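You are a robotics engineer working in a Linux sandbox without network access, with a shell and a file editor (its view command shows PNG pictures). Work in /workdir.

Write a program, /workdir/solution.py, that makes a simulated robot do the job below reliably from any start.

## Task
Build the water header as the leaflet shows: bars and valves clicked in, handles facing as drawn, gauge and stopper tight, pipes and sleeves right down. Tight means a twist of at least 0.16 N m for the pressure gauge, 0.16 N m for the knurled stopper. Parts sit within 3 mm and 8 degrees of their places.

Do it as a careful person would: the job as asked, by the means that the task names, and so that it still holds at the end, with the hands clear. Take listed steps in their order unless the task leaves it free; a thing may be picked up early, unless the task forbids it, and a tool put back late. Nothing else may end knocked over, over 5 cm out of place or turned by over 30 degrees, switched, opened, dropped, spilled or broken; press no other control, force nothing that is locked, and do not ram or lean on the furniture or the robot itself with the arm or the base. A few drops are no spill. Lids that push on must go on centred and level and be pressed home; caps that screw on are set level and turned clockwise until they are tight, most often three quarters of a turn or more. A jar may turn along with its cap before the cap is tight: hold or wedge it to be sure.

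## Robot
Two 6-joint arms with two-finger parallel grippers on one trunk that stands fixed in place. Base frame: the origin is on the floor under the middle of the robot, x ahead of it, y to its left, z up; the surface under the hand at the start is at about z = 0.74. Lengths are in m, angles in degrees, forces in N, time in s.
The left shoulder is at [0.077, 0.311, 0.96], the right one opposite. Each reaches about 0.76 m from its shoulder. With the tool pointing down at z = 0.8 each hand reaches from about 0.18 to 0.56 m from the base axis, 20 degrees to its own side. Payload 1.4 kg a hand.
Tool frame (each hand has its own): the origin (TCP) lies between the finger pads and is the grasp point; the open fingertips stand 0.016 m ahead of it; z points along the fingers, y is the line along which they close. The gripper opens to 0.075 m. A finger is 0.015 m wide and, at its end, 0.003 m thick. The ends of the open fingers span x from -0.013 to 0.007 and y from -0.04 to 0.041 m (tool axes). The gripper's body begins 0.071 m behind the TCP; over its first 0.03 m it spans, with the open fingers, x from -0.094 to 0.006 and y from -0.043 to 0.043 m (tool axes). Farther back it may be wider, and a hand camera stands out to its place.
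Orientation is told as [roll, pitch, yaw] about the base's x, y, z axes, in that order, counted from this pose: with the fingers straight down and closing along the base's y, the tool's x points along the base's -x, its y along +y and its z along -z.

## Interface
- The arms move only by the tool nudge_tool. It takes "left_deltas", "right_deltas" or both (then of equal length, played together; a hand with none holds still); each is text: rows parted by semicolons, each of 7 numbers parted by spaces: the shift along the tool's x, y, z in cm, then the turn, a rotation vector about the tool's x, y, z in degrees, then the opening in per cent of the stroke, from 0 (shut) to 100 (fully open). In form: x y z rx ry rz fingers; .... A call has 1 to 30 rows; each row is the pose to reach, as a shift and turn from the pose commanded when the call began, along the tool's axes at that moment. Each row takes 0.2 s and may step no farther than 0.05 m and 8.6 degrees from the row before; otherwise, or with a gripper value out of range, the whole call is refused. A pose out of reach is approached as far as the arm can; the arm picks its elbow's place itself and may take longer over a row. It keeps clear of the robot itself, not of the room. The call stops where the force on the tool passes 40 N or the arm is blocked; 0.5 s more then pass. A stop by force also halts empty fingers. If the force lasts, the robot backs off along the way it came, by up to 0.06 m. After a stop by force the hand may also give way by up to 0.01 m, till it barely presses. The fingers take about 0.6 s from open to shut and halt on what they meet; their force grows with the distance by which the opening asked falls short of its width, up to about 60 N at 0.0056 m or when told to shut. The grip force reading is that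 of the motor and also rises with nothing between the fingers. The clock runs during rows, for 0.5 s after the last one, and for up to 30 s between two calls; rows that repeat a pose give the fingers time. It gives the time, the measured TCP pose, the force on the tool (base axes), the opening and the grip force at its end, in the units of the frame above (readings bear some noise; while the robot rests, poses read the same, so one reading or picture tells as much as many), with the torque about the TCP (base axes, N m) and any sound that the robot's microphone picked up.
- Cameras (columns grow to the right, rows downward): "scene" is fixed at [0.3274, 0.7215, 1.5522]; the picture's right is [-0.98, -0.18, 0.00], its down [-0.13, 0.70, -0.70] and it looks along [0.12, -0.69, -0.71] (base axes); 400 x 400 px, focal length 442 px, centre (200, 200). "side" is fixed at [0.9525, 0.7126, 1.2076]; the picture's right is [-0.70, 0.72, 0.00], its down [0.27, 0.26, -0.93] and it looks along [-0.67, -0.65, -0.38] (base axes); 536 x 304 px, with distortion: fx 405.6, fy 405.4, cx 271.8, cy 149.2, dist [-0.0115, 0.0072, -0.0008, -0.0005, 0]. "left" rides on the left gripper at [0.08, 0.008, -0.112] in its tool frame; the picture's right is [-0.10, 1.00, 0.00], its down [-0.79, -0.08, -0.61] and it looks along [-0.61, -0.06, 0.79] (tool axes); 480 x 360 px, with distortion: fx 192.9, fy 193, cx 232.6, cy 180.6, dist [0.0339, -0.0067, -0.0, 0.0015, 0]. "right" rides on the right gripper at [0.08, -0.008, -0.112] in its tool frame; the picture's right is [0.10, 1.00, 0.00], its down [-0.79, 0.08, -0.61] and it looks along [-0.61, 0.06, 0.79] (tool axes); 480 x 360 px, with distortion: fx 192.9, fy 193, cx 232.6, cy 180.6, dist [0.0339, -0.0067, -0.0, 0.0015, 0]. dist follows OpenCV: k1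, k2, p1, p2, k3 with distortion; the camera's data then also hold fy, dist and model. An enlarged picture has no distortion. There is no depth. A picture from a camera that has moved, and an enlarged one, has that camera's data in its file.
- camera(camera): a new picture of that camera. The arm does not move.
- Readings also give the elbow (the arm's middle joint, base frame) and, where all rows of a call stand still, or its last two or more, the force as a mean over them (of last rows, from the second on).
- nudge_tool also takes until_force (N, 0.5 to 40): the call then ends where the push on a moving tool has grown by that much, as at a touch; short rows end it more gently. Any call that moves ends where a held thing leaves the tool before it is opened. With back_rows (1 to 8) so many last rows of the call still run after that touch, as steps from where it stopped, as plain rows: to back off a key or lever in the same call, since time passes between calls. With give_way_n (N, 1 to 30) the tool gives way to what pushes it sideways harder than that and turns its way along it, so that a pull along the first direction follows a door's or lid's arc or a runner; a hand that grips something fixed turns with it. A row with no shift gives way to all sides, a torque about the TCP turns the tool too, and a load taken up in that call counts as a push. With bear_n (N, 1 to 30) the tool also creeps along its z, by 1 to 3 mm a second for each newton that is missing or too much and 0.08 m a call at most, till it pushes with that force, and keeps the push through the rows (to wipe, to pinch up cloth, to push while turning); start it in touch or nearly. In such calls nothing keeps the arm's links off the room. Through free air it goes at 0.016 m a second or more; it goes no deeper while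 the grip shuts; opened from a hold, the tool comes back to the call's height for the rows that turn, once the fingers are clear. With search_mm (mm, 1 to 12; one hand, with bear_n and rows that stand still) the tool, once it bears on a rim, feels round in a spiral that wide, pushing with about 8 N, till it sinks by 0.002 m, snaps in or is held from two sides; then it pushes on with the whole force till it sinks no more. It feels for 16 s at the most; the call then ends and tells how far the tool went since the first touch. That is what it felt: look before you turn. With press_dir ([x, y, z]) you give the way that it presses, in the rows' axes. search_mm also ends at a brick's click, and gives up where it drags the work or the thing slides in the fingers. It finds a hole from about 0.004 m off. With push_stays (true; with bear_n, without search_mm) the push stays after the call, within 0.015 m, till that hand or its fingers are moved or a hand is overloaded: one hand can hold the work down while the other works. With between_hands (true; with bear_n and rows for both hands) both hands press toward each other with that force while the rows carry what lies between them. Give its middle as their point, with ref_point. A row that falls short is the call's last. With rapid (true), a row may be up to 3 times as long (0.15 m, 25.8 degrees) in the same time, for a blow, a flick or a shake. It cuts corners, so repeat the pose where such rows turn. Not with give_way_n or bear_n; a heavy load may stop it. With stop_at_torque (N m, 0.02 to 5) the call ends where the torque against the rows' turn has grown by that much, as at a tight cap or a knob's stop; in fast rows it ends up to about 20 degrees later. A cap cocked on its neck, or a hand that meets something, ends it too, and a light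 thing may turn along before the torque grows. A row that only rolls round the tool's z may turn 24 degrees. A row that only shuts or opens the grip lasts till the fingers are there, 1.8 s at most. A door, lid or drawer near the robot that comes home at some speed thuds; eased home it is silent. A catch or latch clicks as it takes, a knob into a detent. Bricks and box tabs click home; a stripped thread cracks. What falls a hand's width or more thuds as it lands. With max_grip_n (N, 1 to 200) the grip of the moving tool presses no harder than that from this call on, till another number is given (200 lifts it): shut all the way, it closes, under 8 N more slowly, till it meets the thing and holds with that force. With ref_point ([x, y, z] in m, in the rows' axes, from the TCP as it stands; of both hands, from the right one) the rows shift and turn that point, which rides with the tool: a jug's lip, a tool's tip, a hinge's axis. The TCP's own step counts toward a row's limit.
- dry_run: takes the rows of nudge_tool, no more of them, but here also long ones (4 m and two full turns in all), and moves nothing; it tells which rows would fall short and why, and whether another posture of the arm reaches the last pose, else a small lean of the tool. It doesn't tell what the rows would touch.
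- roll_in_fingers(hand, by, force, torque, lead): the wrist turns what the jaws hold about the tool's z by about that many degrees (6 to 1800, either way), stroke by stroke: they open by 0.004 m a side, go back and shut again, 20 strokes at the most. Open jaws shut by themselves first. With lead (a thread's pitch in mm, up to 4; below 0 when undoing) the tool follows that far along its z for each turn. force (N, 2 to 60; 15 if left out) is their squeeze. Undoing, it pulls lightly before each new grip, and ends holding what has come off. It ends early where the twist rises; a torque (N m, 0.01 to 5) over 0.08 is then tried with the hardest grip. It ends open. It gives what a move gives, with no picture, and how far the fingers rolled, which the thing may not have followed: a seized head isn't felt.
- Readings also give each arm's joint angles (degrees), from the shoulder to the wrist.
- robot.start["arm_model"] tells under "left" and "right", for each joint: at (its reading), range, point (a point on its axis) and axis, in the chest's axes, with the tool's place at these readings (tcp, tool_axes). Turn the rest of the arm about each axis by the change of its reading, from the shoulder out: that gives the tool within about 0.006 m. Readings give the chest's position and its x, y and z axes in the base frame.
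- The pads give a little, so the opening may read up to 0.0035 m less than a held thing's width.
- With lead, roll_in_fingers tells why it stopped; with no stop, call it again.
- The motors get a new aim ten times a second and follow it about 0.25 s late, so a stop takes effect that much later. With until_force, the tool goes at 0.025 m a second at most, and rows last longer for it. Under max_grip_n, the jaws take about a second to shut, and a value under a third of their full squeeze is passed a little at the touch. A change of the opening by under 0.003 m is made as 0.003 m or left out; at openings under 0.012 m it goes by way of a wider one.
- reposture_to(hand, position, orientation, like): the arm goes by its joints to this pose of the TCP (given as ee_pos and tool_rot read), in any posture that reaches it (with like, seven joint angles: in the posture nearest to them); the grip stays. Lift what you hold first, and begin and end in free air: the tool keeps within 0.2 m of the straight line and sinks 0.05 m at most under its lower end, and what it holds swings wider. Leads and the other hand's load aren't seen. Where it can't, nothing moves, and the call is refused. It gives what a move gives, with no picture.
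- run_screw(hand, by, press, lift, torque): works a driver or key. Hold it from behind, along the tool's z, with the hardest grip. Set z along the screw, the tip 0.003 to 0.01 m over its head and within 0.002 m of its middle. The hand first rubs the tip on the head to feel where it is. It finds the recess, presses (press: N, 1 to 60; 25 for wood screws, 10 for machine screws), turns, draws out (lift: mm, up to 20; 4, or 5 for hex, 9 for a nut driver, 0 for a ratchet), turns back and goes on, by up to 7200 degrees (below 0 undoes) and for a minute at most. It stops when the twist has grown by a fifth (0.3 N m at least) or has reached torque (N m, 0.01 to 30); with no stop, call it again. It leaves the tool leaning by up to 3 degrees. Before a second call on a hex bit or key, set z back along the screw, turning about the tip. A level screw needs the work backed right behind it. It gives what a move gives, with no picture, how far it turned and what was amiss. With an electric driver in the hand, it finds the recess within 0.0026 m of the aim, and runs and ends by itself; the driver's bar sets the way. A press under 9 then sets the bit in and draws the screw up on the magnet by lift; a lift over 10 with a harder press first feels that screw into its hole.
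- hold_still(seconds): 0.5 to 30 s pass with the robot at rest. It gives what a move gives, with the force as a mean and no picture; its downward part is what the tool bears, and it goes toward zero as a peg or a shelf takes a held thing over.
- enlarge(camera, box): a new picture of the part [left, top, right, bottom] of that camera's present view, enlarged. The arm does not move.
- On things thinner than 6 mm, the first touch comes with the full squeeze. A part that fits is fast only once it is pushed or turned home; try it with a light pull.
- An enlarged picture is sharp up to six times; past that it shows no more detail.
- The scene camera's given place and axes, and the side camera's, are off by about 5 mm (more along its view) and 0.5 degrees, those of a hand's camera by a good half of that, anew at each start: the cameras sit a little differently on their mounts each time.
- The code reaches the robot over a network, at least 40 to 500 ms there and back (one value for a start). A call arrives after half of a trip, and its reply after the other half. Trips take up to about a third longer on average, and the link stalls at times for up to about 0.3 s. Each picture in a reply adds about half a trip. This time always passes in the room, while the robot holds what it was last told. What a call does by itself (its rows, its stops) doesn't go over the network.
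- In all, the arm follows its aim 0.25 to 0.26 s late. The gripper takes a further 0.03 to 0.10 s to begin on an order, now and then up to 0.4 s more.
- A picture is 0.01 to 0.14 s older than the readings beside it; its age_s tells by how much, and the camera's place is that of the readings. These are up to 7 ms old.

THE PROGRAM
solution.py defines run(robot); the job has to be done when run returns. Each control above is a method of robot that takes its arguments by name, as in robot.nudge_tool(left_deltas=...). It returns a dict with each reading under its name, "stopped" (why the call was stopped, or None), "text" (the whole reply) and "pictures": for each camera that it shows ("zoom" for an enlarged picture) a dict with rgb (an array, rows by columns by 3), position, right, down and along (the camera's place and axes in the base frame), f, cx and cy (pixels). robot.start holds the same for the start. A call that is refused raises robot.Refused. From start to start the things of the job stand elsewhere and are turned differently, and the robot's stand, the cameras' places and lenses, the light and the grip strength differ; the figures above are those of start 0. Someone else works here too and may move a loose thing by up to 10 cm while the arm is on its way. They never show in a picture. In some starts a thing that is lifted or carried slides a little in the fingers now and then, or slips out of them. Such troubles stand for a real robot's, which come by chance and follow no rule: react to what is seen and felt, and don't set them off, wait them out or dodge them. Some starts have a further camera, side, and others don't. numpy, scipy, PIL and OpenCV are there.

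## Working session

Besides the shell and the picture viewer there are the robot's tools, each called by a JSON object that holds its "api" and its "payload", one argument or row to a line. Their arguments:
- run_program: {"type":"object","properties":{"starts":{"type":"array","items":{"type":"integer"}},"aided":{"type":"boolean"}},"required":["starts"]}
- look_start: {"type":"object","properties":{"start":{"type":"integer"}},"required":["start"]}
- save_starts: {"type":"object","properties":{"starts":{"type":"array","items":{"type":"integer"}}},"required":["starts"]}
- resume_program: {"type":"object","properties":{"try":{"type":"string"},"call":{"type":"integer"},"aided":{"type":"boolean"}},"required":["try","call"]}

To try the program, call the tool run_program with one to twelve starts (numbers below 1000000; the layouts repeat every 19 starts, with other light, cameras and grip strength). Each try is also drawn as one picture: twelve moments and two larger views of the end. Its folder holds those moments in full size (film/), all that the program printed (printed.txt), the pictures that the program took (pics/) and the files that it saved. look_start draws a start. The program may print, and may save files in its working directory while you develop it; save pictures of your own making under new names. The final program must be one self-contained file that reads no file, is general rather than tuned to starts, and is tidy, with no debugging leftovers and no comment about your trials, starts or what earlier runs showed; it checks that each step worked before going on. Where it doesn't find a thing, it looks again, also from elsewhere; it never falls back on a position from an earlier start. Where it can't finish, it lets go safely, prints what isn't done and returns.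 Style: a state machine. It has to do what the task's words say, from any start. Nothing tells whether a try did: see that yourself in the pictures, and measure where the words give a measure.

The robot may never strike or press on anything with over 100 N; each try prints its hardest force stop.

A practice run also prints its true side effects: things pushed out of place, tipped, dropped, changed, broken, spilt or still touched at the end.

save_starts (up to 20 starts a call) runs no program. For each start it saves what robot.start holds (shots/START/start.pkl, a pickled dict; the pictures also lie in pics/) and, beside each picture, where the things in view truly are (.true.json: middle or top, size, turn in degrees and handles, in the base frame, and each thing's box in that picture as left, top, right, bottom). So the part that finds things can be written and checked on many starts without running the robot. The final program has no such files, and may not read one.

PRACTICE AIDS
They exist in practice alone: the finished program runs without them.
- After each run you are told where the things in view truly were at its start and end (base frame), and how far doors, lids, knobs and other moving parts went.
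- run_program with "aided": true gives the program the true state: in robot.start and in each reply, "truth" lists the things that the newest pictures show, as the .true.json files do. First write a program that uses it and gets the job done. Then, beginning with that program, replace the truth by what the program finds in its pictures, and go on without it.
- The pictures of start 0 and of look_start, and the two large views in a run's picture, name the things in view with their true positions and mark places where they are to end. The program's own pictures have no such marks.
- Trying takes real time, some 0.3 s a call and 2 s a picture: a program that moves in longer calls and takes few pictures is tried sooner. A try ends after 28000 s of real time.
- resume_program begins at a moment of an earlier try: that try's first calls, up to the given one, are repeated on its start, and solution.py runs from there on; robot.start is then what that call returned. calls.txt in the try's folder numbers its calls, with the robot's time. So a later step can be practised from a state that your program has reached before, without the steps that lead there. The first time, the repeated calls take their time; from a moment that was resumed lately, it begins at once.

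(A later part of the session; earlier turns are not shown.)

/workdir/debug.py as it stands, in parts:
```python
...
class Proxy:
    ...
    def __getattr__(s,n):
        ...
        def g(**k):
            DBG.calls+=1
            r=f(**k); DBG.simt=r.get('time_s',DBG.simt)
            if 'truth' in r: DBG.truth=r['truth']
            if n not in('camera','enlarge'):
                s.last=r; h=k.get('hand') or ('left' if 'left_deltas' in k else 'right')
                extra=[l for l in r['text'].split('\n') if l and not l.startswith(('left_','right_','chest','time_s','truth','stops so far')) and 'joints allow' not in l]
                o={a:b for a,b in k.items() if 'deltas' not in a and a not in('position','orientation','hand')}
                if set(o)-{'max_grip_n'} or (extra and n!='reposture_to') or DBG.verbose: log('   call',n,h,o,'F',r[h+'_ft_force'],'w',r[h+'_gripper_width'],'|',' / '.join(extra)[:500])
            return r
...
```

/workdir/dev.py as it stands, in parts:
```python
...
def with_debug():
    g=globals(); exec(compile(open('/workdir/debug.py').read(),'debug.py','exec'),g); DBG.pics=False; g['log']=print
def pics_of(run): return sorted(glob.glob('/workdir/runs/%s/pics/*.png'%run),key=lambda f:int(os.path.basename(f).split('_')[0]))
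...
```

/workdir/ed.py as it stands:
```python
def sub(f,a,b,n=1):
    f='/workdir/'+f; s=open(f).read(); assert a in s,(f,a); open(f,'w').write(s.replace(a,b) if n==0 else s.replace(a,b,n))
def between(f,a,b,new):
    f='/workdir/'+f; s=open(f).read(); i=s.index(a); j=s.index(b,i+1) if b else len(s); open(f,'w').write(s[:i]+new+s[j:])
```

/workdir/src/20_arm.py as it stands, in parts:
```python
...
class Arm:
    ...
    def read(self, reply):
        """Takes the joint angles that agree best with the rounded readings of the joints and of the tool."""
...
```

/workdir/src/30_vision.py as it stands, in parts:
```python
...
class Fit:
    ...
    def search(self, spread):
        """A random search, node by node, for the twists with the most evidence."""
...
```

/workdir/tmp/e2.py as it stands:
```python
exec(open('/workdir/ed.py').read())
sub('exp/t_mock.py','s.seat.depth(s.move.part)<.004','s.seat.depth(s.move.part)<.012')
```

{"api": "run_program", "payload": {
  "starts": [40,41,43,93],
  "aided": true
}}

```text
start 40: the program ran to its end; ended at 1525 s after 1185 calls; force stops 0; side effects: none; picture: runs/043_start40/film.png
truly, at the start (base frame, m): blue pipe stub middle [0.605, 0.375, 0.796], turned -108.0 degrees; copper sleeve middle [0.439, -0.449, 0.764], turned -89.0 degrees; blue pipe stub middle [0.589, 0.327, 0.796], turned -108.0 degrees; copper sleeve middle [0.438, -0.399, 0.764], turned -89.0 degrees; blue pipe stub middle [0.574, 0.28, 0.796], turned -108.0 degrees; copper sleeve middle [0.437, -0.349, 0.764], turned -89.0 degrees; red pipe stub middle [0.558, 0.232, 0.796], turned -108.0 degrees; copper sleeve middle [0.435, -0.299, 0.764], turned -89.0 degrees; red pipe stub middle [0.543, 0.184, 0.796], turned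 -108.0 degrees; copper sleeve middle [0.434, -0.249, 0.764], turned -89.0 degrees; cold water bar middle [0.33, 0.308, 0.763], turned -58.0 degrees; blue handled valve middle [0.542, -0.174, 0.774], turned -162.0 degrees; blue handled valve middle [0.504, -0.297, 0.778], turned -89.0 degrees; blue handled valve middle [0.506, -0.347, 0.778], turned -89.0 degrees; hot water bar middle [0.503, 0.304, 0.777], turned -108.0 degrees; red handled valve middle [0.507, -0.397, 0.778], turned -89.0 degrees
truly, at the end (base frame, m): blue pipe stub middle [0.464, -0.031, 0.878], turned -123.0 degrees; copper sleeve middle [0.462, 0.07, 0.846], turned -28.0 degrees; blue pipe stub middle [0.462, 0.07, 0.878], turned -119.0 degrees; copper sleeve middle [0.463, -0.03, 0.846], turned -33.0 degrees; blue pipe stub middle [0.462, 0.021, 0.878], turned -105.0 degrees; copper sleeve middle [0.461, 0.02, 0.846], turned -48.0 degrees; red pipe stub middle [0.556, 0.044, 0.898], turned -124.0 degrees; copper sleeve middle [0.554, 0.044, 0.866], turned -64.0 degrees; red pipe stub middle [0.555, -0.006, 0.898], turned -94.0 degrees; copper sleeve middle [0.554, -0.005, 0.866], turned -67.0 degrees; cold water bar middle [0.46, -0.002, 0.783], turned -90.0 degrees; blue handled valve middle [0.455, 0.021, 0.825], turned -92.0 degrees; blue handled valve middle [0.454, 0.07, 0.824], turned -89.0 degrees; blue handled valve middle [0.455, -0.031, 0.825], turned -90.0 degrees; hot water bar middle [0.552, -0.002, 0.803], turned -90.0 degrees; red handled valve middle [0.548, 0.044, 0.845], turned -90.0 degrees
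setback: the blue valve doesn't show where it should
the header is built

start 41: the program ran to its end; ended at 1903 s after 1398 calls; force stops 0; side effects: none; picture: runs/043_start41/film.png
truly, at the start (base frame, m): blue pipe stub middle [0.546, 0.499, 0.796], turned -79.0 degrees; copper sleeve middle [0.368, -0.386, 0.764], turned -99.0 degrees; blue pipe stub middle [0.556, 0.45, 0.796], turned -79.0 degrees; copper sleeve middle [0.375, -0.336, 0.764], turned -99.0 degrees; blue pipe stub middle [0.565, 0.401, 0.796], turned -79.0 degrees; copper sleeve middle [0.383, -0.287, 0.764], turned -99.0 degrees; red pipe stub middle [0.574, 0.352, 0.796], turned -79.0 degrees; copper sleeve middle [0.4, -0.209, 0.764], turned -91.0 degrees; red pipe stub middle [0.584, 0.303, 0.796], turned -79.0 degrees; copper sleeve middle [0.495, -0.042, 0.76], turned 164.0 degrees; cold water bar middle [0.369, 0.259, 0.76], turned -65.0 degrees; blue handled valve middle [0.467, -0.199, 0.778], turned -99.0 degrees; blue handled valve middle [0.459, -0.248, 0.778], turned -99.0 degrees; blue handled valve middle [0.451, -0.297, 0.778], turned -99.0 degrees; hot water bar middle [0.491, 0.388, 0.777], turned -79.0 degrees; red handled valve middle [0.443, -0.347, 0.778], turned -99.0 degrees
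truly, at the end (base frame, m): blue pipe stub middle [0.46, 0.119, 0.878], turned -105.0 degrees; copper sleeve middle [0.553, 0.094, 0.866], turned 5.0 degrees; blue pipe stub middle [0.459, 0.071, 0.878], turned 148.0 degrees; copper sleeve middle [0.553, 0.045, 0.866], turned -28.0 degrees; blue pipe stub middle [0.458, 0.022, 0.878], turned -158.0 degrees; copper sleeve middle [0.459, 0.07, 0.846], turned -62.0 degrees; red pipe stub middle [0.553, 0.044, 0.898], turned -92.0 degrees; copper sleeve middle [0.458, 0.021, 0.846], turned -66.0 degrees; red pipe stub middle [0.553, 0.094, 0.898], turned -112.0 degrees; copper sleeve middle [0.459, 0.119, 0.846], turned -135.0 degrees; cold water bar middle [0.46, 0.048, 0.783], turned -90.0 degrees; blue handled valve middle [0.454, 0.07, 0.824], turned -92.0 degrees; blue handled valve middle [0.453, 0.021, 0.824], turned -91.0 degrees; blue handled valve middle [0.454, 0.12, 0.824], turned -90.0 degrees; hot water bar middle [0.552, 0.048, 0.803], turned -90.0 degrees; red handled valve middle [0.547, 0.045, 0.844], turned -90.0 degrees
setback: the fingers didn't close on the red valve as they should
setback: the red valve doesn't go into its seat
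setback: the fingers didn't close on the red valve as they should
the header is built

start 43: the program ran to its end; ended at 1997 s after 1174 calls; force stops 0; side effects: none; picture: runs/043_start43/film.png
truly, at the start (base frame, m): blue pipe stub middle [0.617, 0.439, 0.796], turned -104.0 degrees; copper sleeve middle [0.432, -0.41, 0.749], turned -178.0 degrees; blue pipe stub middle [0.605, 0.39, 0.796], turned -104.0 degrees; copper sleeve middle [0.425, -0.32, 0.764], turned -90.0 degrees; blue pipe stub middle [0.593, 0.341, 0.796], turned -104.0 degrees; copper sleeve middle [0.425, -0.27, 0.764], turned -90.0 degrees; red pipe stub middle [0.581, 0.293, 0.796], turned -104.0 degrees; copper sleeve middle [0.425, -0.22, 0.764], turned -90.0 degrees; red pipe stub middle [0.57, 0.244, 0.796], turned -104.0 degrees; copper sleeve middle [0.425, -0.17, 0.764], turned -90.0 degrees; cold water bar middle [0.396, 0.4, 0.766], turned 29.0 degrees; blue handled valve middle [0.494, -0.17, 0.778], turned -90.0 degrees; blue handled valve middle [0.494, -0.22, 0.778], turned -90.0 degrees; blue handled valve middle [0.494, -0.27, 0.778], turned -90.0 degrees; hot water bar middle [0.521, 0.36, 0.777], turned -104.0 degrees; red handled valve middle [0.494, -0.32, 0.778], turned -90.0 degrees
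truly, at the end (base frame, m): blue pipe stub middle [0.46, 0.02, 0.878], turned -109.0 degrees; copper sleeve middle [0.432, -0.41, 0.749], turned -178.0 degrees; blue pipe stub middle [0.46, 0.07, 0.878], turned -122.0 degrees; copper sleeve middle [0.553, 0.094, 0.866], turned -76.0 degrees; blue pipe stub middle [0.461, 0.12, 0.878], turned -133.0 degrees; copper sleeve middle [0.46, 0.071, 0.846], turned -64.0 degrees; red pipe stub middle [0.553, 0.045, 0.898], turned -105.0 degrees; copper sleeve middle [0.46, 0.12, 0.846], turned -58.0 degrees; red pipe stub middle [0.553, 0.095, 0.898], turned -137.0 degrees; copper sleeve middle [0.553, 0.045, 0.866], turned -38.0 degrees; cold water bar middle [0.46, 0.048, 0.783], turned -90.0 degrees; blue handled valve middle [0.454, 0.12, 0.824], turned -90.0 degrees; blue handled valve middle [0.454, 0.07, 0.824], turned -91.0 degrees; blue handled valve middle [0.454, 0.02, 0.824], turned -91.0 degrees; hot water bar middle [0.552, 0.048, 0.803], turned -90.0 degrees; red handled valve middle [0.546, 0.095, 0.844], turned -90.0 degrees
setback: the cold bar has slipped from the hand
setback: the fingers didn't close on the red valve as they should
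setback: the red valve doesn't show where it should
setback: the fingers didn't close on the sleeve as they should

start 93: the program ran to its end; ended at 1791 s after 1331 calls; force stops 0; side effects: none; picture: runs/043_start93/film.png
truly, at the start (base frame, m): blue pipe stub middle [0.524, 0.539, 0.796], turned -82.0 degrees; copper sleeve middle [0.389, -0.329, 0.764], turned -91.0 degrees; blue pipe stub middle [0.53, 0.49, 0.796], turned -82.0 degrees; copper sleeve middle [0.391, -0.279, 0.764], turned -91.0 degrees; blue pipe stub middle [0.537, 0.44, 0.796], turned -82.0 degrees; copper sleeve middle [0.392, -0.229, 0.764], turned -91.0 degrees; red pipe stub middle [0.543, 0.391, 0.796], turned -82.0 degrees; copper sleeve middle [0.393, -0.179, 0.764], turned -91.0 degrees; red pipe stub middle [0.55, 0.341, 0.796], turned -82.0 degrees; copper sleeve middle [0.394, -0.129, 0.764], turned -91.0 degrees; cold water bar middle [0.389, 0.289, 0.77], turned 75.0 degrees; blue handled valve middle [0.463, -0.131, 0.778], turned -91.0 degrees; blue handled valve middle [0.462, -0.181, 0.778], turned -91.0 degrees; blue handled valve middle [0.461, -0.231, 0.778], turned -91.0 degrees; hot water bar middle [0.462, 0.431, 0.777], turned -82.0 degrees; red handled valve middle [0.459, -0.281, 0.778], turned -91.0 degrees
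truly, at the end (base frame, m): blue pipe stub middle [0.51, 0.17, 0.878], turned -174.0 degrees; copper sleeve middle [0.508, 0.071, 0.846], turned -35.0 degrees; blue pipe stub middle [0.51, 0.12, 0.878], turned 143.0 degrees; copper sleeve middle [0.51, 0.119, 0.846], turned -38.0 degrees; blue pipe stub middle [0.508, 0.071, 0.878], turned -155.0 degrees; copper sleeve middle [0.51, 0.17, 0.846], turned -47.0 degrees; red pipe stub middle [0.602, 0.144, 0.898], turned -117.0 degrees; copper sleeve middle [0.605, 0.095, 0.866], turned -50.0 degrees; red pipe stub middle [0.605, 0.095, 0.898], turned -79.0 degrees; copper sleeve middle [0.602, 0.144, 0.866], turned -62.0 degrees; cold water bar middle [0.51, 0.098, 0.783], turned -90.0 degrees; blue handled valve middle [0.504, 0.17, 0.824], turned -90.0 degrees; blue handled valve middle [0.503, 0.07, 0.824], turned -92.0 degrees; blue handled valve middle [0.504, 0.12, 0.824], turned -92.0 degrees; hot water bar middle [0.602, 0.098, 0.803], turned -90.0 degrees; red handled valve middle [0.596, 0.145, 0.844], turned -89.0 degrees
setback: the red valve has slipped from the hand
the header is built
```

```bash
cd /workdir; mkdir -p bak && cp -r src bak/043; ./S 043_start40 | cut -c1-700;  ./S 043_start93 | cut -c1-700
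```

```text
== 043_start40 {1 } {13 }
24 26s r44 SURVEY
  parts hot bar(504 300 777 t1)40 cold bar(332 304 762 t93)33 MISSING []
64 86s hot bar(504 300 777 t1) l c1.9 w23 -48/31>-30/30: . . . v (.7 1.1 d9.7) |F@90 SNAP P14 (.9 .4 d18.8) EX T s.66/1655 (.7 .3 d18.8 r.3 -1.1 .1) T
98 139s cold bar(332 304 762 t94) r c6.1 w23 43/46>157/31 BENCH: BLK {113 }
123 185s cold bar(311 -149 762 t1) r c0.1 w23 29/11>30/10: {141 } . . ^ . v (-.1 .1 d11.9) |F@157 SNAP P14 (.1 .4 d18.3) EX T s.58/2021 (.1 .2 d18.3 r.1 .1 -.0) T
165 226s stopper(590 -398 760 t1) r c2.8 w27 -16/25>44/26: . . . v (-2.6 -1.2 d.3) ^ . v (.9 .4 d6.7) |F@205 0:.08 14:.09 14:.16 14:.13 14:.16 14:.11 14:.10 14:.15 14:.13 14:.16 14:.28 19:.34 25:.49 27:.53 EX T s.69/106 (-.1 .7 d9.8 r.9 -1.9 .0) T
306 457s gauge(640 -288 763 t0) r c0.7 w47 0/25>46/25: . . . v (-.3 -.6 d4.0) |F@336 0:.10 8:.08 8:.09 8:.11 8:.13 8:.31 11:.34 12:.26 16:.45 16:.42 EX T s.81/320 (.5 -.5 d10.8 r.6 -.6 -.0) T
408 639s red valve(509 -401 778 t0) r c1.6 w24 17/40>15/40: . . . v (-.3 -.2 d2.8) P10 (-.6 -.1 d7.5) |F@440 P10 (-.6 .1 d7.7) SNAP P18 (-.1 .0 d12.2) EX T s.56/360 (.2 .1 d12.6 r-.8 -.9 -.0) T
451 688s red valve(511 -451 778 t1) r c1.1 w24 17/35>15/34: . . . . v (-.3 -.1 d3.9) |F@485 P10 (.2 .4 d8.2) SNAP P18 (-.3 .2 d13.3) EX T s.58/324 (-.3 .2 d13.1 r.9 -.3 -.2) T
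496 734s blue valve(507 -300 778 t1) r c1.0 w24 1/29>-0/29: . . . v (.1 -.5 d2.9) P10 (.2 -.4 d9.0) |F@527 P10 (.3 -.6 d9.1) SNAP P18 (.1 -.6 d12.5) EX T s.65/280 (.4 .5 d13.1 r.7 .2 .8) T
538 784s blue valve(544 -177 774 t0) r c1.0 w24 -59/20>15/19: . . . v (.2 .9 d1.6) P10 (.4 1.2 d8.5) |F@572 P10 (.5 1.2 d8.6) P18 (.6 1.2 d10.4) P24 (.9 1.2 d10.9) BLK P30! (.9 1.1 d10.9) {585 } SNAP BLK P36! (1.3 1.2 d10.9) {589 } EX T s.66/315 (.5 .0 d12.5 r-1.7 .2 -.1) T
594 843s blue valve(509 -350 778 t0) r c0.6 w24 18/20>16/19: {595 } t.20
602 858s r1446 *** SETBACK the blue valve doesn't show where it should
602 858s r1446 RECOVER
602 858s r1446 SURVEY
  parts blue valve(504 -347 777 t13)42 MISSING []
641 916s blue valve(504 -347 777 t13) r c0.9 w24 -14/32>-0/19: . . . v (.2 -.5 d2.7) P10 (.5 -.5 d7.7) |F@671 P10 (.5 -.6 d8.0) SNAP P18 (.6 -.3 d12.1) EX T s.63/307 (-.1 .7 d12.1 r.8 .3 1.1) T
682 971s red pipe(560 230 796 t1) l c1.1 w16 -15/46>-31/46: . . v (-.3 .4 d8.4) |F@707 P8 (.1 .0 d19.5) P14 (0 .1 d19.5) P20 (.7 -.3 d19.3) P26 (.0 .4 d19.9) BLK P32! (.3 .3 d19.8) {723 } EX T s.86/395 (-.1 0 d20.3 r-.3 .7 -.0) T
728 1020s red pipe(545 182 796 t0) l c1.4 w16 -15/45>1/45: {729 } . . v (-.1 0 d5.5) |F@757 P8 (.5 .1 d19.2) P14 (.7 0 d19.3) P20 (.6 -.1 d19.2) BLK P26! (1.4 -.3 d19.5) {770 } BLK P32! (1.3 -.4 d19.3) {774 } EX T s.79/348 (.7 -.4 d19.5 r-.1 .6 .0) T
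779 1074s blue pipe(591 326 796 t1) l c0.9 w16 -17/25>-30/24: {780 } . . . v (-.7 .4 d6.8) |F@813 P8 (-.3 .2 d19.3) P14 (0 .1 d19.3) P20 (.2 .1 d19.3) P26 (.3 .2 d19.3) BLK P32! (.5 .2 d19.4) {829 } EX T s.69/391 (.2 .4 d20.1 r-.4 -.4 -.0) T
834 1134s blue pipe(575 278 796 t0) l c1.7 w16 -1/25>-5/23: {835 } . . . . v (-.1 .4 d4.7) |F@870 P8 (0 .2 d20.0) P14 (.1 .2 d19.9) P20 (.2 .2 d19.9) P26 (.4 .2 d19.9) BLK P32! (.4 .3 d19.8) {886 } EX T s.77/403 (.5 .4 d20.2 r-.2 -.4 -.0) T
891 1195s blue pipe(606 374 795 t1) l c1.1 w16 13/30>3/28: {892 } . . ^ . . v (-.5 .5 d4.3) |F@928 P8 (-.1 .3 d19.7) P14 (-.1 .3 d19.6) OOR P20! (-.3 .1 d19.7) {938 } OOR P26! (-.1 .1 d19.5) {942 } OOR P32! (-.1 .1 d19.4) {946 } EX T s.71/380 (-.1 .2 d19.8 r-.7 -1.5 .0) T
951 1260s sleeve(438 -302 764 t1) r c2.7 w19 0/50>31/48: {953 } . . ^ . v (.0 -.5 d11.5) |F@987 EX T s.01/246 (-.6 -1.0 d80.3 r-.6 .3 -.0) T
993 1310s sleeve(437 -252 764 t0) r c2.5 w19 15/45>31/43: . . ^ . . . v (0 -.1 d9.3) |F@1037 EX T s.06/251 (-.1 .4 d80.5 r-.2 -.2 .0) T
1043 1360s sleeve(441 -451 765 t0) r c1.7 w19 -15/35>48/34: . . . . v (-.2 -1.1 d29.7) |F@1082 EX T s.04/187 (.6 .3 d80.4 r.5 -.2 -.0) T
1088 1407s sleeve(439 -352 764 t0) r c1.7 w19 0/30>43/28: . . . . v (-1.0 -.9 d20.3) |F@1125 EX T s.06/183 (-.7 -.8 d80.5 r-.3 .0 -.0) T
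1131 1453s sleeve(440 -401 764 t1) r c1.2 w19 -16/25>39/23: . . . . v (-.5 -.7 d16.5) |F@1169 EX T s.07/191 (-.1 -.3 d80.5 r-.8 -.1 -.0) T
1175 1498s r2560 REVIEW
1183 1516s r2581 FINISH
1185 1525s r2590 END done 19 of 19
== 043_start93 {1 } {13 }
24 26s r42 SURVEY
  parts cold bar(388 289 770 t92)51 red valve(521 -434 754 t93)27 sleeve(392 -331 764 t0)24 MISSING []
60 80s hot bar(459 430 777 t0) l c1.7 w23 -7/30>-15/30: . . ^ ^ ^ . ^ . . v (.1 -.1 d.2) SNAP P14 (.6 .4 d18.7) |F@106 P14 (.7 .5 d18.7) EX T s.62/1542 (.6 .3 d18.7 r.4 -.2 .1) T
114 148s cold bar(388 288 770 t90) l c8.0 w23 166/10>-30/60 BENCH:
140 186s cold bar(339 -9 761 t2) l c1.7 w23 59/10>-105/10: . . ^ . . v (1.2 .1 d3.6) |F@181 P14 (.8 -.2 d17.1) P22 (.7 -.2 d17.1) SNAP P28 (.4 .2 d18.3) EX T s.72/2079 (.4 .2 d18.3 r.1 -.9 .1) T
195 249s stopper(542 -283 760 t0) r c3.9 w27 -0/45>46/45: . . . v (.1 .1 d2.8) ^ ^ . . v (1.0 .3 d7.0) |F@233 0:.10 14:.10 14:.14 14:.11 14:.12 14:.16 14:.17 14:.13 14:.11 14:.12 14:.14 14:.12 14:.10 14:.13 14:.13 14:.28 19:.28 25:.53 27:.56 EX T s.48/93 (.0 -.8 d10.9 r.3 -1.2 -.0) T
350 489s gauge(544 -184 767 t0) r c0.6 w47 16/20>44/20: . . ^ . v (1.3 .6 d4.3) |F@383 0:.06 8:.11 8:.11 8:.08 8:.08 8:.06 8:.12 8:.11 8:.10 8:.35 9:.16 8:.15 8:.14 8:.17 8:.20 11:.19 15:.30 20:.43 21:.43 EX T s.53/344 (1.3 .3 d10.5 r.4 -2.6 -.0) T
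499 761s red valve(462 -283 778 t1) r c3.5 w24 31/59>30/61: {511  stopped in row 5 (right hand): the held thing left the tool; the commanded pose is now the measured one}
511 782s r1226 *** SETBACK the red valve has slipped from the hand
511 782s r1226 RECOVER
511 782s r1226 SURVEY {512 } {514 }
  parts red valve(516 -432 757 t88)33 MISSING []
552 846s red valve(463 -283 778 t0) r c6.5 w24 32/60>30/61: . . v (1.3 .4 d-.3) ^ ^ ^ . v (.8 0 d2.3) P18 (.7 -.1 d7.9) |F@589 P10 (.9 -.3 d7.8) P18 (1.0 -.3 d8.0) BLK P24! (.7 -.2 d8.1) {599 } BLK P30! (.6 -.1 d8.2) {603 } POP BLK P36! (.7 -.1 d9.2) {607 } SNAP EX T s.49/417 (1.4 -.2 d9.3 r1.8 -2.6 4.2) F
612 927s red valve(595 144 847 t4) l c0.3 w24 -6/28>-15/26: {614 } . |F@627 P10 (.6 .6 d10.1) SNAP P18 (.5 .4 d13.3) EX T s.57/343 (.4 .3 d13.5 r.0 -1.1 1.2) T
638 963s r1528 INSPECT red valve(516 -432 757 t89) q 0.33
  parts red pipe(547 341 796 t1)65 blue valve(464 -231 778 t1)37 red valve(519 -432 757 t91)40 MISSING []
650 992s red valve(519 -432 757 t91) r c18.9 w14 -37/15>-0/30 BENCH:
672 1029s red valve(301 127 757 t91) l c5.2 w24 95/31>-15/60: . . . v (1.5 .0 d.0) ^ . v (1.2 .4 d3.3) |F@711 P10 (1.5 .1 d8.6) SNAP P18 (1.5 -.1 d12.3) EX T s.57/371 (-.1 .2 d12.4 r-.2 .2 -.1) T
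722 1088s blue valve(466 -131 778 t0) l c0.8 w24 -18/35>-15/35: . . . v (-.3 .2 d2.6) P10 (-.3 .1 d8.1) |F@756 P10 (-.3 .1 d8.2) SNAP P18 (-.1 .1 d12.9) EX T s.54/329 (-.3 .1 d13.5 r0 -.2 -.1) T
767 1142s blue valve(463 -232 778 t1) r c1.4 w24 12/45>16/45: . . . v (.1 .8 d2.6) P10 (.0 .5 d9.1) |F@802 P10 (.0 .5 d9.0) SNAP P18 (.2 .4 d12.7) EX T s.68/259 (-.3 .4 d13.6 r.4 .5 .3) T
813 1194s blue valve(464 -182 778 t0) r c1.0 w24 13/35>15/35: . . . v (.5 .4 d4.0) |F@844 P10 (.7 .6 d8.0) SNAP P18 (.9 .7 d12.5) EX T s.63/285 (.7 .1 d12.9 r0 -1.4 -.3) T
855 1239s red pipe(540 391 796 t1) l c1.0 w16 16/35>-14/35: . . . . . v (-.9 .2 d12.2) |F@894 P8 (.2 .1 d19.3) P14 (.1 -.1 d19.2) P20 (.3 -.2 d19.2) P26 (.2 .1 d17.5) BLK P32! (.3 0 d19.4) {910 } EX T s.82/390 (.2 .1 d19.7 r.4 .1 .0) T
915 1299s red pipe(547 341 796 t0) l c1.3 w16 0/45>2/46: {916 } . . . . v (-.3 .3 d7.4) |F@951 P8 (.2 .1 d19.6) P14 (.1 .1 d19.6) P20 (.8 .1 d19.8) P26 (1.0 .2 d19.8) BLK P32! (.6 .1 d19.9) {967 } EX T s.85/381 (.2 .1 d20.1 r-.5 .4 .0) T
972 1360s blue pipe(518 539 796 t1) l c0.4 w16 74/16>-18/15: {973 } . . . v (-.6 .2 d6.6) |F@1002 P8 (-.2 .2 d19.4) P14 (-.2 .2 d19.4) P20 (-.1 .2 d19.4) P26 (-.2 .3 d19.3) P32 (.1 .1 d17.8) EX T s.70/335 (.1 .2 d19.6 r.4 -.5 -.0) T
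1022 1418s blue pipe(526 490 796 t1) l c1.0 w16 75/16>-58/15: . . . v (-.6 0 d7.3) |F@1051 P8 (-.2 .1 d19.6) P14 (-.3 .1 d19.6) P20 (-.3 .1 d19.6) P26 (-.2 .2 d19.6) P32 (-.4 .3 d18.9) EX T s.88/342 (-.4 .1 d19.6 r0 .1 -.0) T
1071 1480s blue pipe(533 440 796 t0) l c0.9 w16 16/15>-57/16: . . . v (-.9 .4 d10.3) |F@1101 P8 (-.4 .2 d19.6) P14 (.0 -.1 d18.9) P20 (-.5 .2 d19.4) P26 (-.4 .3 d19.5) BLK P32! (-.4 .4 d19.5) {1117 } EX T s.86/359 (-.4 .3 d19.6 r.1 -.3 -.0) T
1122 1536s sleeve(395 -131 764 t0) l c2.1 w19 -45/35>-13/35: {1123 } . . . . v (-.5 -.1 d8.0) |F@1158 EX T s.10/226 (.2 -.6 d80.7 r-.1 .2 .0) T
1164 1583s sleeve(394 -181 764 t0) l c2.4 w19 -60/40>-14/38: . . . v (-.2 0 d5.1) |F@1196 EX T s.09/253 (.7 -.2 d80.4 r.2 .5 .0) T
1202 1625s sleeve(394 -231 764 t1) l c2.1 w19 -59/35>-16/35: . . . v (-.6 0 d9.4) |F@1234 EX T s.10/210 (.2 .0 d80.5 r-.1 -.5 -.0) T
1240 1669s sleeve(393 -281 764 t0) l c2.7 w19 -60/45>-14/46: . . . v (-.1 -.1 d9.6) |F@1272 EX T s.11/207 (.4 -.6 d80.7 r-1.1 .7 -.0) T
1278 1712s sleeve(392 -330 764 t0) r c2.6 w19 0/40>44/41: . . ^ . . v (-.1 -.4 d4.2) |F@1315 EX T s.09/215 (-.6 -.4 d80.6 r.1 -.3 -.0) T
1321 1756s r2876 REVIEW
1329 1778s r2902 FINISH
1331 1790s r2911 END done 19 of 19
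```

View /workdir/runs/043_start40/film.png

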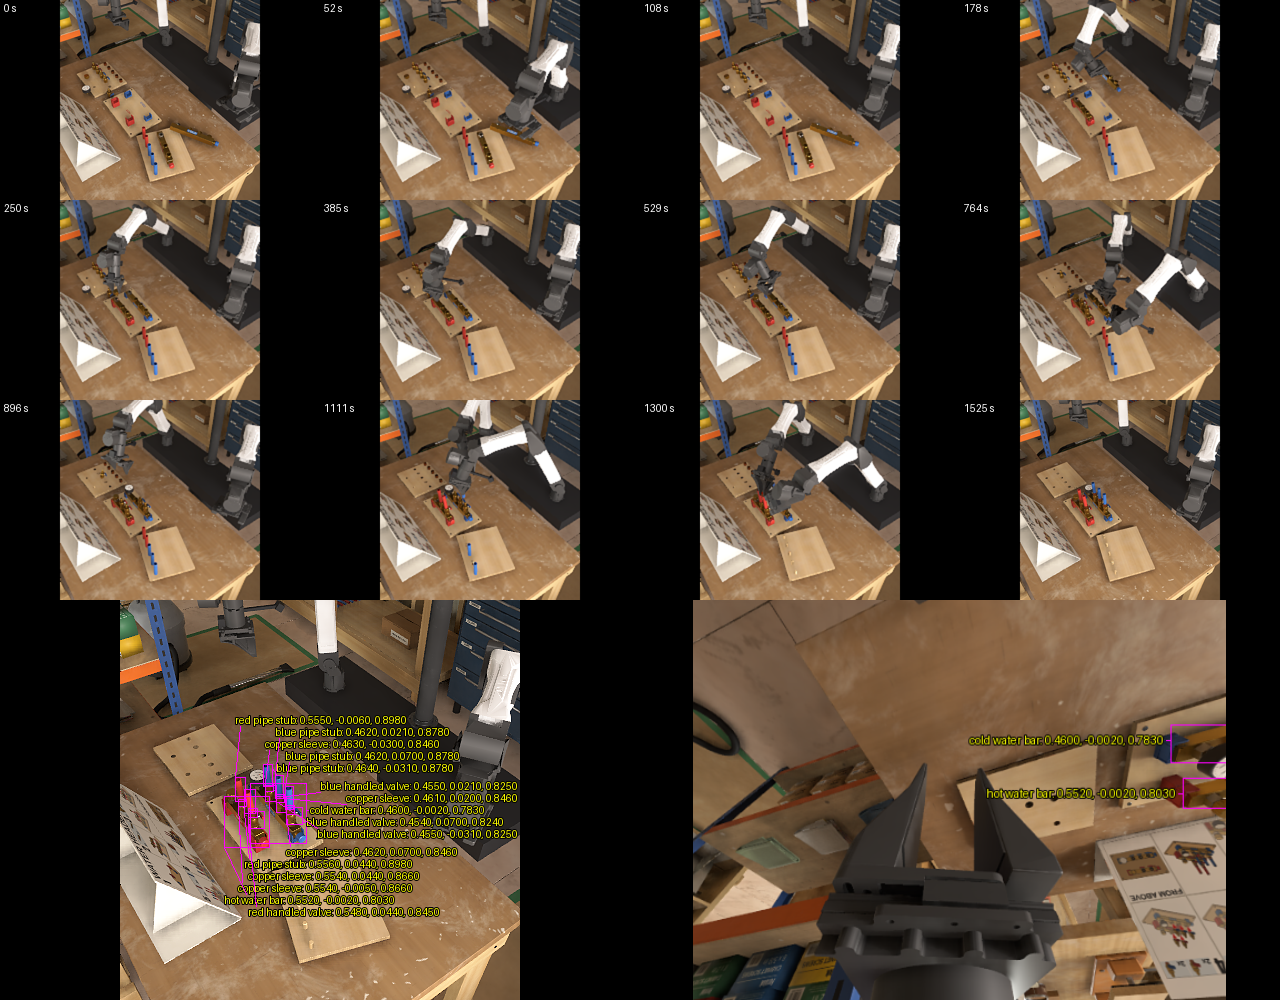

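```bash
cd /workdir && python - <<'E'
exec(open('/workdir/ed.py').read())
sub('S',"if not re.search('heard|blocked|out of reach',x):","if 'reposture' not in s and not re.search('heard|blocked|out of reach',x):")
sub('debug.py',"o={a:b for a,b in k.items() if 'deltas' not in a and a not in('position','orientation','hand')}","o={a:b for a,b in k.items() if 'deltas' not in a and a not in('position','orientation','hand','like')}")
E
./S 043_start41 | cut -c1-600 | grep -v "pipe(.*EX T\|sleeve(.*EX T";  ./S 043_start43 | cut -c1-600| grep -v "pipe(.*EX T\|sleeve(.*EX T"; ./S 043_start4[13] | grep "sleeve(.*EX T" | cut -c1-200
```

```text
== 043_start41
24 30s r44 SURVEY
  parts hot bar(500 381 778 t1)32 cold bar(375 255 761 t89)26 blue valve(465 -206 778 t0)23 blue valve(448 -305 778 t0)22 sleeve(496 -49 760 t0)22 gauge(740 -168 761 t0)10 MISSING []
64 99s sleeve(496 -49 760 t0) r c2.0 w19 0/10>15/10 BENCH:
89 163s hot bar(500 381 777 t1) l c1.3 w23 -23/24>-31/25: . . ^ ^ ^ . . . v (-.3 -.4 d-1.0) P14 (.5 .6 d17.6) |F@136 P14 (.4 .3 d17.6) SNAP P22 (.7 .2 d19.0) EX T s.64/1629 (.5 .3 d19.0 r.4 -.3 .1) T
147 230s cold bar(375 254 761 t91) r c5.4 w23 21/51>150/40 BENCH:
173 273s cold bar(266 -71 761 t0) l c0.1 w23 -61/10>-31/10: . . . . . . v (1.2 -.4 d-2.3) P14 (1.1 -.6 d-1.0) ^ ^ . ^ ^ . v (-.9 1.0 d10.6) |F@233 P14 (-.4 -.5 d17.3) SNAP P22 (-.3 .0 d18.5) EX T s.55/1918 (-.4 .0 d18.3 r.4 .3 .0) T
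244 349s red valve(430 -404 778 t0) r c1.5 w24 6/45>14/45: t.34
260 378s r628 *** SETBACK the fingers didn't close on the red valve as they should
260 378s r628 RECOVER
260 378s r628 SURVEY
  parts blue valve(448 -305 778 t0)24 gauge(739 -168 761 t0)13 MISSING []
297 444s red valve(439 -354 778 t0) r c5.0 w24 -9/50>-1/50: . . . v (.3 .0 d-.7) P10 (.4 .2 d-.7) ^ . v (2.6 3.1 d-1.3) ^ . v (-.1 -.1 d-.7) P18 (.4 .4 d-.7) . ^ . . v (-1.1 .9 d2.2) ^ . . v (.4 .3 d-.8) P18 (.4 .2 d-.8) ^ . . v (.1 -.1 d-.7) P18 (1.0 .6 d-.9) . ^ . v (.5 .0 d-.9) P18 (.6 .0 d-.9) ^ ^ . . . v (.5 .5 d-.7) P18 (.4 1.0 d-.8) ^ . v (.1 -.2 d-.9) P18 (.9 1.1 d-.9)
442 603s r1050 *** SETBACK the red valve doesn't go into its seat
442 603s r1050 RECOVER
450 624s r1086 SURVEY
  parts blue valve(465 -207 778 t0)21 red valve(303 158 776 t0)23 gauge(738 -167 762 t0)12 MISSING []
489 701s red valve(437 -399 779 t0) r c2.9 w24 -59/45>29/45: t.36
504 751s r1278 *** SETBACK the fingers didn't close on the red valve as they should
504 751s r1278 RECOVER
504 751s r1278 SURVEY
  parts blue valve(456 -256 778 t0)23 red valve(304 157 775 t0)20 gauge(738 -168 761 t0)16 MISSING []
545 821s red valve(440 -402 778 t0) r c4.9 w24 94/0>0/0 BENCH:
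568 884s red valve(251 -78 774 t0) l c0.4 w24 -77/20>-16/20: . . . . v (-.3 -.2 d2.6) P10 (.0 -.1 d8.8) |F@610 P10 (.0 0 d8.7) SNAP P18 (.1 .1 d12.3) EX T s.59/321 (.0 .2 d13.4 r.6 .2 -.6) T
621 950s red valve(305 157 774 t0) r c1.2 w24 75/40>14/39: t.40 t.35 . . . . . v (.6 .4 d3.2) |F@664 P10 (.4 .4 d9.2) SNAP P18 (.6 .2 d12.9) EX T s.58/324 (.8 .2 d13.2 r.5 -2.1 1.5) T
675 1014s blue valve(447 -306 779 t0) r c1.1 w24 5/35>14/35: . . v (.1 .1 d2.5) P10 (-.1 -.1 d8.1) |F@702 SNAP P10 (-.1 -.3 d12.4) EX T s.54/357 (.2 .6 d13.1 r.2 -1.7 1.6) T
710 1066s blue valve(465 -206 778 t1) r c0.9 w24 2/25>14/24: . . . . . . v (-.1 .6 d2.3) P10 (.1 .7 d7.8) |F@758 P10 (.3 .6 d7.8) SNAP P18 (.5 .8 d12.5) EX T s.61/283 (.3 .5 d13.1 r-.4 -.1 .3) T
769 1133s blue valve(456 -256 778 t0) r c0.5 w24 4/20>15/19: . . . v (0 .6 d4.2) |F@796 P10 (-.1 .7 d8.7) SNAP P18 (.3 .6 d12.9) EX T s.60/318 (.1 .0 d13.0 r-.6 -.5 .1) T
1388 1870s r3207 REVIEW
1396 1892s r3232 FINISH
1398 1903s r3241 END done 17 of 19
== 043_start43
24 35s r53 SURVEY
  parts cold bar(410 402 765 t86)34 hot bar(532 359 778 t1)30 red valve(536 -434 753 t90)24 sleeve(429 -411 749 t89)33 MISSING []
65 117s hot bar(532 359 778 t1) l c1.4 w23 -42/25>-31/25: . . ^ . . v (.5 .5 d4.2) |F@95 P14 (.3 .3 d17.2) SNAP P22 (.6 .3 d18.7) EX T s.64/1607 (.5 .2 d18.7 r.4 -.5 .0) T
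106 198s cold bar(410 401 766 t86) l c8.1 w23 68/26>-132/51 BENCH:
129 244s cold bar(304 -65 761 t0) l c0.4 w23 -14/10>-46/10: {143  stopped in row 8 (left hand): the held thing left the tool; the commanded pose is now the measured one}
143 270s r410 *** SETBACK the cold bar has slipped from the hand
143 270s r410 RECOVER
143 270s r410 SURVEY
  parts cold bar(336 -39 755 t91)39 red valve(536 -434 754 t90)20 sleeve(429 -412 750 t87)18 MISSING []
184 353s cold bar(336 -39 755 t91) l c7.1 w23 -150/31>-1/60: . . . . v (-.3 .3 d3.5) |F@220 P14 (.4 -.4 d17.3) P22 (.5 -.4 d17.5) SNAP P28 (.1 .0 d18.5) EX T s.52/1642 (.0 .1 d18.0 r.3 -.1 .1) T
234 453s red valve(494 -323 778 t0) r c1.5 w24 14/45>14/46: t.34
250 486s r760 *** SETBACK the fingers didn't close on the red valve as they should
250 486s r760 RECOVER
250 486s r760 SURVEY
  parts red valve(536 -436 753 t89)21 sleeve(427 -413 750 t86)31 MISSING []
289 566s red valve(496 -318 778 t0) r c6.4 w11 -33/45>44/45: . . . v (.7 .7 d-.7) P10 (.7 .7 d-.9) ^ ^ ^ . ^ ^ . . v (.1 -.7 d.2) P18 (1.0 -.6 d8.3) |F@342 P10 (.8 -.3 d8.3) P18 (.8 -.2 d8.4) P24 (.9 -.2 d8.3) BLK P30! (1.3 .0 d8.5) BLK P36! (.8 -.7 d8.9) EX T s.56/393 (.6 -.2 d9.3 r-.1 .2 -2.5) F
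364 691s red valve(554 91 848 t0) l c0.3 w24 -19/25>-16/25: . |F@383 P10 (-.2 -.2 d8.5) SNAP P18 (-.2 -.1 d12.8) EX T s.59/306 (-.1 .1 d13.5 r-.5 -.5 .0) T
394 742s r1194 INSPECT red valve(536 -436 752 t90) q 0.21
  parts red pipe(591 288 796 t1)54 red pipe(579 240 796 t1)44 gauge(634 -218 762 t1)42 blue valve(495 -174 779 t1)36 stopper(746 -287 755 t1)32 sleeve(427 -413 750 t88)31 red valve(536 -435 753 t90)42 MISSING []
404 774s red valve(536 -435 753 t90) r c12.2 w11 11/50>120/40 BENCH:
429 824s red valve(345 -82 774 t1) r c1.1 w24 46/40>14/40: t.05
436 840s r1325 *** SETBACK the red valve doesn't show where it should
436 840s r1325 RECOVER
436 840s r1325 SURVEY
  parts red valve(340 -67 760 t57)37 sleeve(428 -412 750 t87)24 MISSING []
473 915s r1443 INSPECT red valve(340 -67 760 t57) q 0.37
  parts gauge(635 -217 762 t1)47 sleeve(428 -412 750 t87)24 red valve(340 -68 760 t58)43 MISSING []
482 957s red valve(340 -68 760 t58) l c5.5 w24 -27/49>135/10 BENCH:
506 1012s red valve(345 164 774 t0) l c0.9 w24 -31/30>-1/30: . . . . v (.3 -.4 d-.0) P10 (-.3 -.7 d8.3) |F@542 P10 (-.3 -.6 d8.3) P18 (-.2 -.6 d8.3) SNAP P24 (-.2 -.6 d12.2) EX T s.59/309 (-.2 .1 d13.0 r-.1 .4 -.1) T
556 1080s blue valve(495 -174 778 t0) l c1.6 w24 -15/50>-16/51: . . . . v (-.9 -.1 d3.7) |F@592 SNAP P10 (0 .1 d12.6) EX T s.46/339 (.3 .4 d12.9 r-.1 -1.4 .1) T
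600 1148s blue valve(495 -224 778 t1) r c1.0 w24 17/25>14/25: . . . v (.7 .9 d3.6) |F@632 P10 (1.1 .6 d8.2) P18 (1.0 .6 d11.6) SNAP P24 (1.1 .5 d12.8) EX T s.63/269 (.7 .2 d13.2 r-.7 -1.5 .6) T
646 1214s blue valve(493 -274 778 t1) r c0.6 w24 17/20>14/20: . . . v (.8 .6 d3.1) |F@677 P10 (.9 .7 d7.9) SNAP P18 (1.1 .9 d12.3) EX T s.62/300 (.5 -.1 d12.2 r-.7 -.8 -.7) T
1149 1943s r3141 INSPECT sleeve(428 -412 749 t84) q 0.24
  parts stopper(748 -287 755 t2)39 sleeve(427 -411 749 t89)42 MISSING []
1159 1968s sleeve(427 -411 749 t89) r c8.8 w19 -85/29>102/60:
1174 1997s r3200 *** SETBACK the fingers didn't close on the sleeve as they should
1174 1997s r3200 END done 16 of 19
1090 1538s sleeve(361 -392 764 t1) r c3.1 w19 -59/50>44/50: . . ^ . . . v (.1 .3 d-.9) ^ . . . v (.2 .5 d-.4) ^ . v (.0 -.3 d7.4) |F@1155 EX T s.07/180 (.7 -.8 d80.4 r-1.0 .0 .0) T
1161 1616s sleeve(370 -343 764 t1) r c2.8 w19 -44/45>35/44: . . . . . v (.1 -.1 d.9) ^ . . . . v (-.1 .0 d2.9) ^ . . v v (-.3 -.2 d6.8) |F@1242 EX T s.12/244 (.6 .1 d80.6 r.1 .3 .0) T
1248 1703s sleeve(303 -239 748 t1) l c2.0 w19 -75/29>-28/30: . . . v (-.9 -.6 d7.9) |F@1282 EX T s.11/239 (0 -.8 d80.8 r-.4 -.7 .0) T
1292 1757s sleeve(379 -293 764 t1) r c1.8 w19 2/30>43/29: . . ^ . . v (0 -.5 d5.7) |F@1327 EX T s.10/206 (.4 -.5 d80.6 r-.8 -.2 -.0) T
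1337 1812s sleeve(398 -215 764 t1) r c1.8 w19 17/25>38/25: . . . . . . v (0 -.7 d7.2) |F@1382 EX T s.12/234 (-.1 -.2 d80.5 r.2 -.3 -.0) T
956 1673s sleeve(423 -323 763 t0) r c3.5 w19 30/55>45/55: . . ^ . . . v (.0 -.6 d12.9) |F@998 EX T s.06/236 (.5 -.2 d80.5 r-.5 -.2 -.0) T
1004 1741s sleeve(426 -172 763 t1) l c2.3 w19 -60/39>-31/39: . . . . v (-.4 .2 d10.8) |F@1043 EX T s.06/261 (.5 -.3 d80.8 r.0 0 .0) T
1049 1808s sleeve(425 -222 763 t1) r c2.4 w19 15/40>47/40: . . . . v (.0 -.1 d4.4) |F@1088 EX T s.09/194 (-.4 -.1 d80.8 r.0 .5 -.0) T
1094 1870s sleeve(424 -272 764 t0) r c2.0 w19 1/30>43/30: . . ^ . . . . v (-.5 -.7 d8.3) |F@1143 EX T s.10/230 (-.5 .5 d80.8 r.7 .5 -.0) T
```

```bash
cd /workdir && V=2 ./S 043_start41 244 260;  V=2 ./S 043_start41 489 504; V=2 ./S 043_start43 234 250;V=2 ./S 043_start43 429 436; V=2 ./S 043_start40 594 602; V=2 ./S 043_start43 1159 1174; ./TR 043_start41 244 260 | cut -c1-140; ls runs/043_start41/fit | awk -F_ '$1>=244 && $1<=260' | tr '\n' ' '; ls runs/043_start43/fit | awk -F_ '$1>=234 && $1<=250 || $1>=429 && $1<=436 || $1>1159' | tr '\n' ' ';ls runs/043_start40/fit | awk -F_ '$1>=594 && $1<=602' | tr '\n' ' '
```

```text
== 043_start41 EX T s.55/1918 (-.4 .0 d18.3 r.4 .3 .0) T
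244 349s red valve(430 -404 778 t0) r c1.5 w24 6/45>14/45:
  249 track red valve sup .54 seen 212 [-.6 -. -.2] mm [-.2 .3 -.2] deg
  251 track red valve sup .34 seen 201 [ . -1.1 .4] mm [-.2 .1 -1. ] deg
  255 approach off [-1. 3.1 -.8] mm [1. .2 1.5] deg part moved [ 2.2 -1.5 -. ] mm [-1.5 .7 -1.8] deg
260 378s r628 *** SETBACK the fingers didn't close on the red valve as they should
260 378s r628 RECOVER
260 378s r628 SURVEY
== 043_start41
  parts red pipe(592 294 796 t0)59 red pipe(583 343 796 t0)56 blue pipe(566 441 796 t0)42 blue pipe(574 392 796 t0)39 blue pipe(557 489 796 t0)27 red valve(437 -399 779 t0)32 blue valve(457 -256 778 t0)28 stopper(755 -309 755 t0)34 sleeve(304 -240 748 t0)38 blue valve(465 -207 778 t0)21 sleeve(371 -342 764 t0)33 red valve(303 158 776 t0)23 sleeve(398 -215 764 t0)30 sleeve(362 -391 764 t0)34 sleeve(380 -293 764 t0)29 blue valve(448 -305 778 t0)25 gauge(738 -167 762 t0)12 MISSING []
489 701s red valve(437 -399 779 t0) r c2.9 w24 -59/45>29/45:
  493 track red valve sup .55 seen 203 [ 1.1 -2. -.8] mm [-.2 .1 -2.7] deg
  495 track red valve sup .36 seen 198 [-1. -.2 .8] mm [-.5 .4 .3] deg
  499 approach off [2.9 1.2 .6] mm [ .3 -1.2 -.6] deg part moved [ .3 -2.7 -1.3] mm [ .5 .7 -3.7] deg
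504 751s r1278 *** SETBACK the fingers didn't close on the red valve as they should
504 751s r1278 RECOVER
504 751s r1278 SURVEY
== 043_start43 EX T s.52/1642 (.0 .1 d18.0 r.3 -.1 .1) T
234 453s red valve(494 -323 778 t0) r c1.5 w24 14/45>14/46:
  239 track red valve sup .59 seen 213 [-.3 -.3 -.2] mm [ . .4 -1.7] deg
  241 track red valve sup .34 seen 193 [-.9 -1.8 1. ] mm [ .1 .1 -1.2] deg
  245 approach off [.2 3. .3] mm [ 1.1 -.3 1.3] deg part moved [ 1.8 -1.1 .1] mm [-.6 .9 -1.9] deg
250 486s r760 *** SETBACK the fingers didn't close on the red valve as they should
250 486s r760 RECOVER
250 486s r760 SURVEY
== 043_start43
  429 track red valve sup .61 seen 149 [-.5 -. .1] mm [ . .4 -2.6] deg
429 824s red valve(345 -82 774 t1) r c1.1 w24 46/40>14/40:
  434 track red valve sup .65 seen 243 [ .8 -.1 -.2] mm [-.1 -.1 .1] deg
  436 track red valve sup .05 seen 226 [. . .] mm [. . .] deg
436 840s r1325 *** SETBACK the red valve doesn't show where it should
436 840s r1325 RECOVER
436 840s r1325 SURVEY
== 043_start40 EX T s.66/315 (.5 .0 d12.5 r-1.7 .2 -.1) T
594 843s blue valve(509 -350 778 t0) r c0.6 w24 18/20>16/19:
  600 track blue valve sup .65 seen 192 [-.6 -.9 .5] mm [-.1 -.2 -1.2] deg
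  602 track blue valve sup .20 seen 189 [. . .] mm [. . .] deg
602 858s r1446 *** SETBACK the blue valve doesn't show where it should
602 858s r1446 RECOVER
602 858s r1446 SURVEY
== 043_start43
  parts gauge(635 -218 762 t0)47 stopper(748 -287 755 t2)39 sleeve(427 -411 749 t89)42 MISSING []
1159 1968s sleeve(427 -411 749 t89) r c8.8 w19 -85/29>102/60:
  1163 track sleeve sup .81 seen 83 [-.1 1. .5] mm [ .1 . -.5] deg
  1165 track sleeve sup .77 seen 77 [-.2 .7 .2] mm [ .2 -. .1] deg
  1169 approach off [ 2. 4.7 14.6] mm [1.3 .2 1.2] deg part moved [.8 2.7 .9] mm [-.1 -. -.6] deg
1174 1997s r3200 *** SETBACK the fingers didn't close on the sleeve as they should
1174 1997s r3200 END done 16 of 19
245 l follo pk                               |mv 70.10 -55.56 49.09 12.59  0.02 14.82 |lag  0.3 -1.0  0.7  0.6  0.6  0.5 left joints allow a
247 r follo pk                               |mv -37.16 -5.73 20.01 -9.35 20.80 -22.39 |lag -0.6  1.1  0.1 -0.9  0.1 -0.9 right joints allow
250 r follo pk                               |mv  3.28  9.06 -4.77 -4.57  2.27  2.51 |lag  0.1  1.3 -1.1 -2.1  1.4  0.6 right joints allow a
252 r tap   pk -0.9 -0.1 -0.4 -2.7 -0.2 -1.6 |mv -0.35 -0.06 -0.09  0.12 -0.37 -0.10 |lag -0.1    . -0.3 -1.1  0.2 -0.2 right joints allow a
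253 r tap   pk    . -0.1 -0.4 -2.8  3.1 -0.1 |mv  0.17 -0.03     . -0.02  0.21  0.03 |lag -0.2 -0.1 -0.4 -0.9  0.7 -0.2 right joints allow a
254 r tap   pk    . -0.1 -0.4 -3.1  3.1 -0.1 |mv  0.23  0.01  0.03 -0.08  0.37  0.07 |lag -0.3 -0.1 -0.5 -0.8  0.4 -0.2 right joints allow a
255 r tap   pk -0.9 -0.1 -0.4 -3.2    . -1.9 |mv -0.24  0.01 -0.04 -0.33 -0.18 -0.17 |lag -0.2 -0.1 -0.4 -0.5  0.2 -0.2 right joints allow a
258 r relax pk                               |mv  0.10     .     .  0.03  0.02 -0.01 |lag -0.1 -0.1 -0.4    .    . -0.1 right joints allow a
260 r follo pk                               |mv -1.61 -8.76  3.94  4.42 -0.60 -1.42 |lag -0.9 -1.2  0.3  1.9 -1.4 -1.2 right joints allow a
0244_0.jpg 0244_1.jpg 0248_0.jpg 0249_0.jpg 0251_0.jpg 0234_0.jpg 0234_1.jpg 0238_0.jpg 0239_0.jpg 0241_0.jpg 0429_0.jpg 0433_0.jpg 0434_0.jpg 0436_0.jpg 1162_0.jpg 1163_0.jpg 1165_0.jpg 0594_0.jpg 0594_1.jpg 0599_0.jpg 0600_0.jpg 0602_0.jpg 
```

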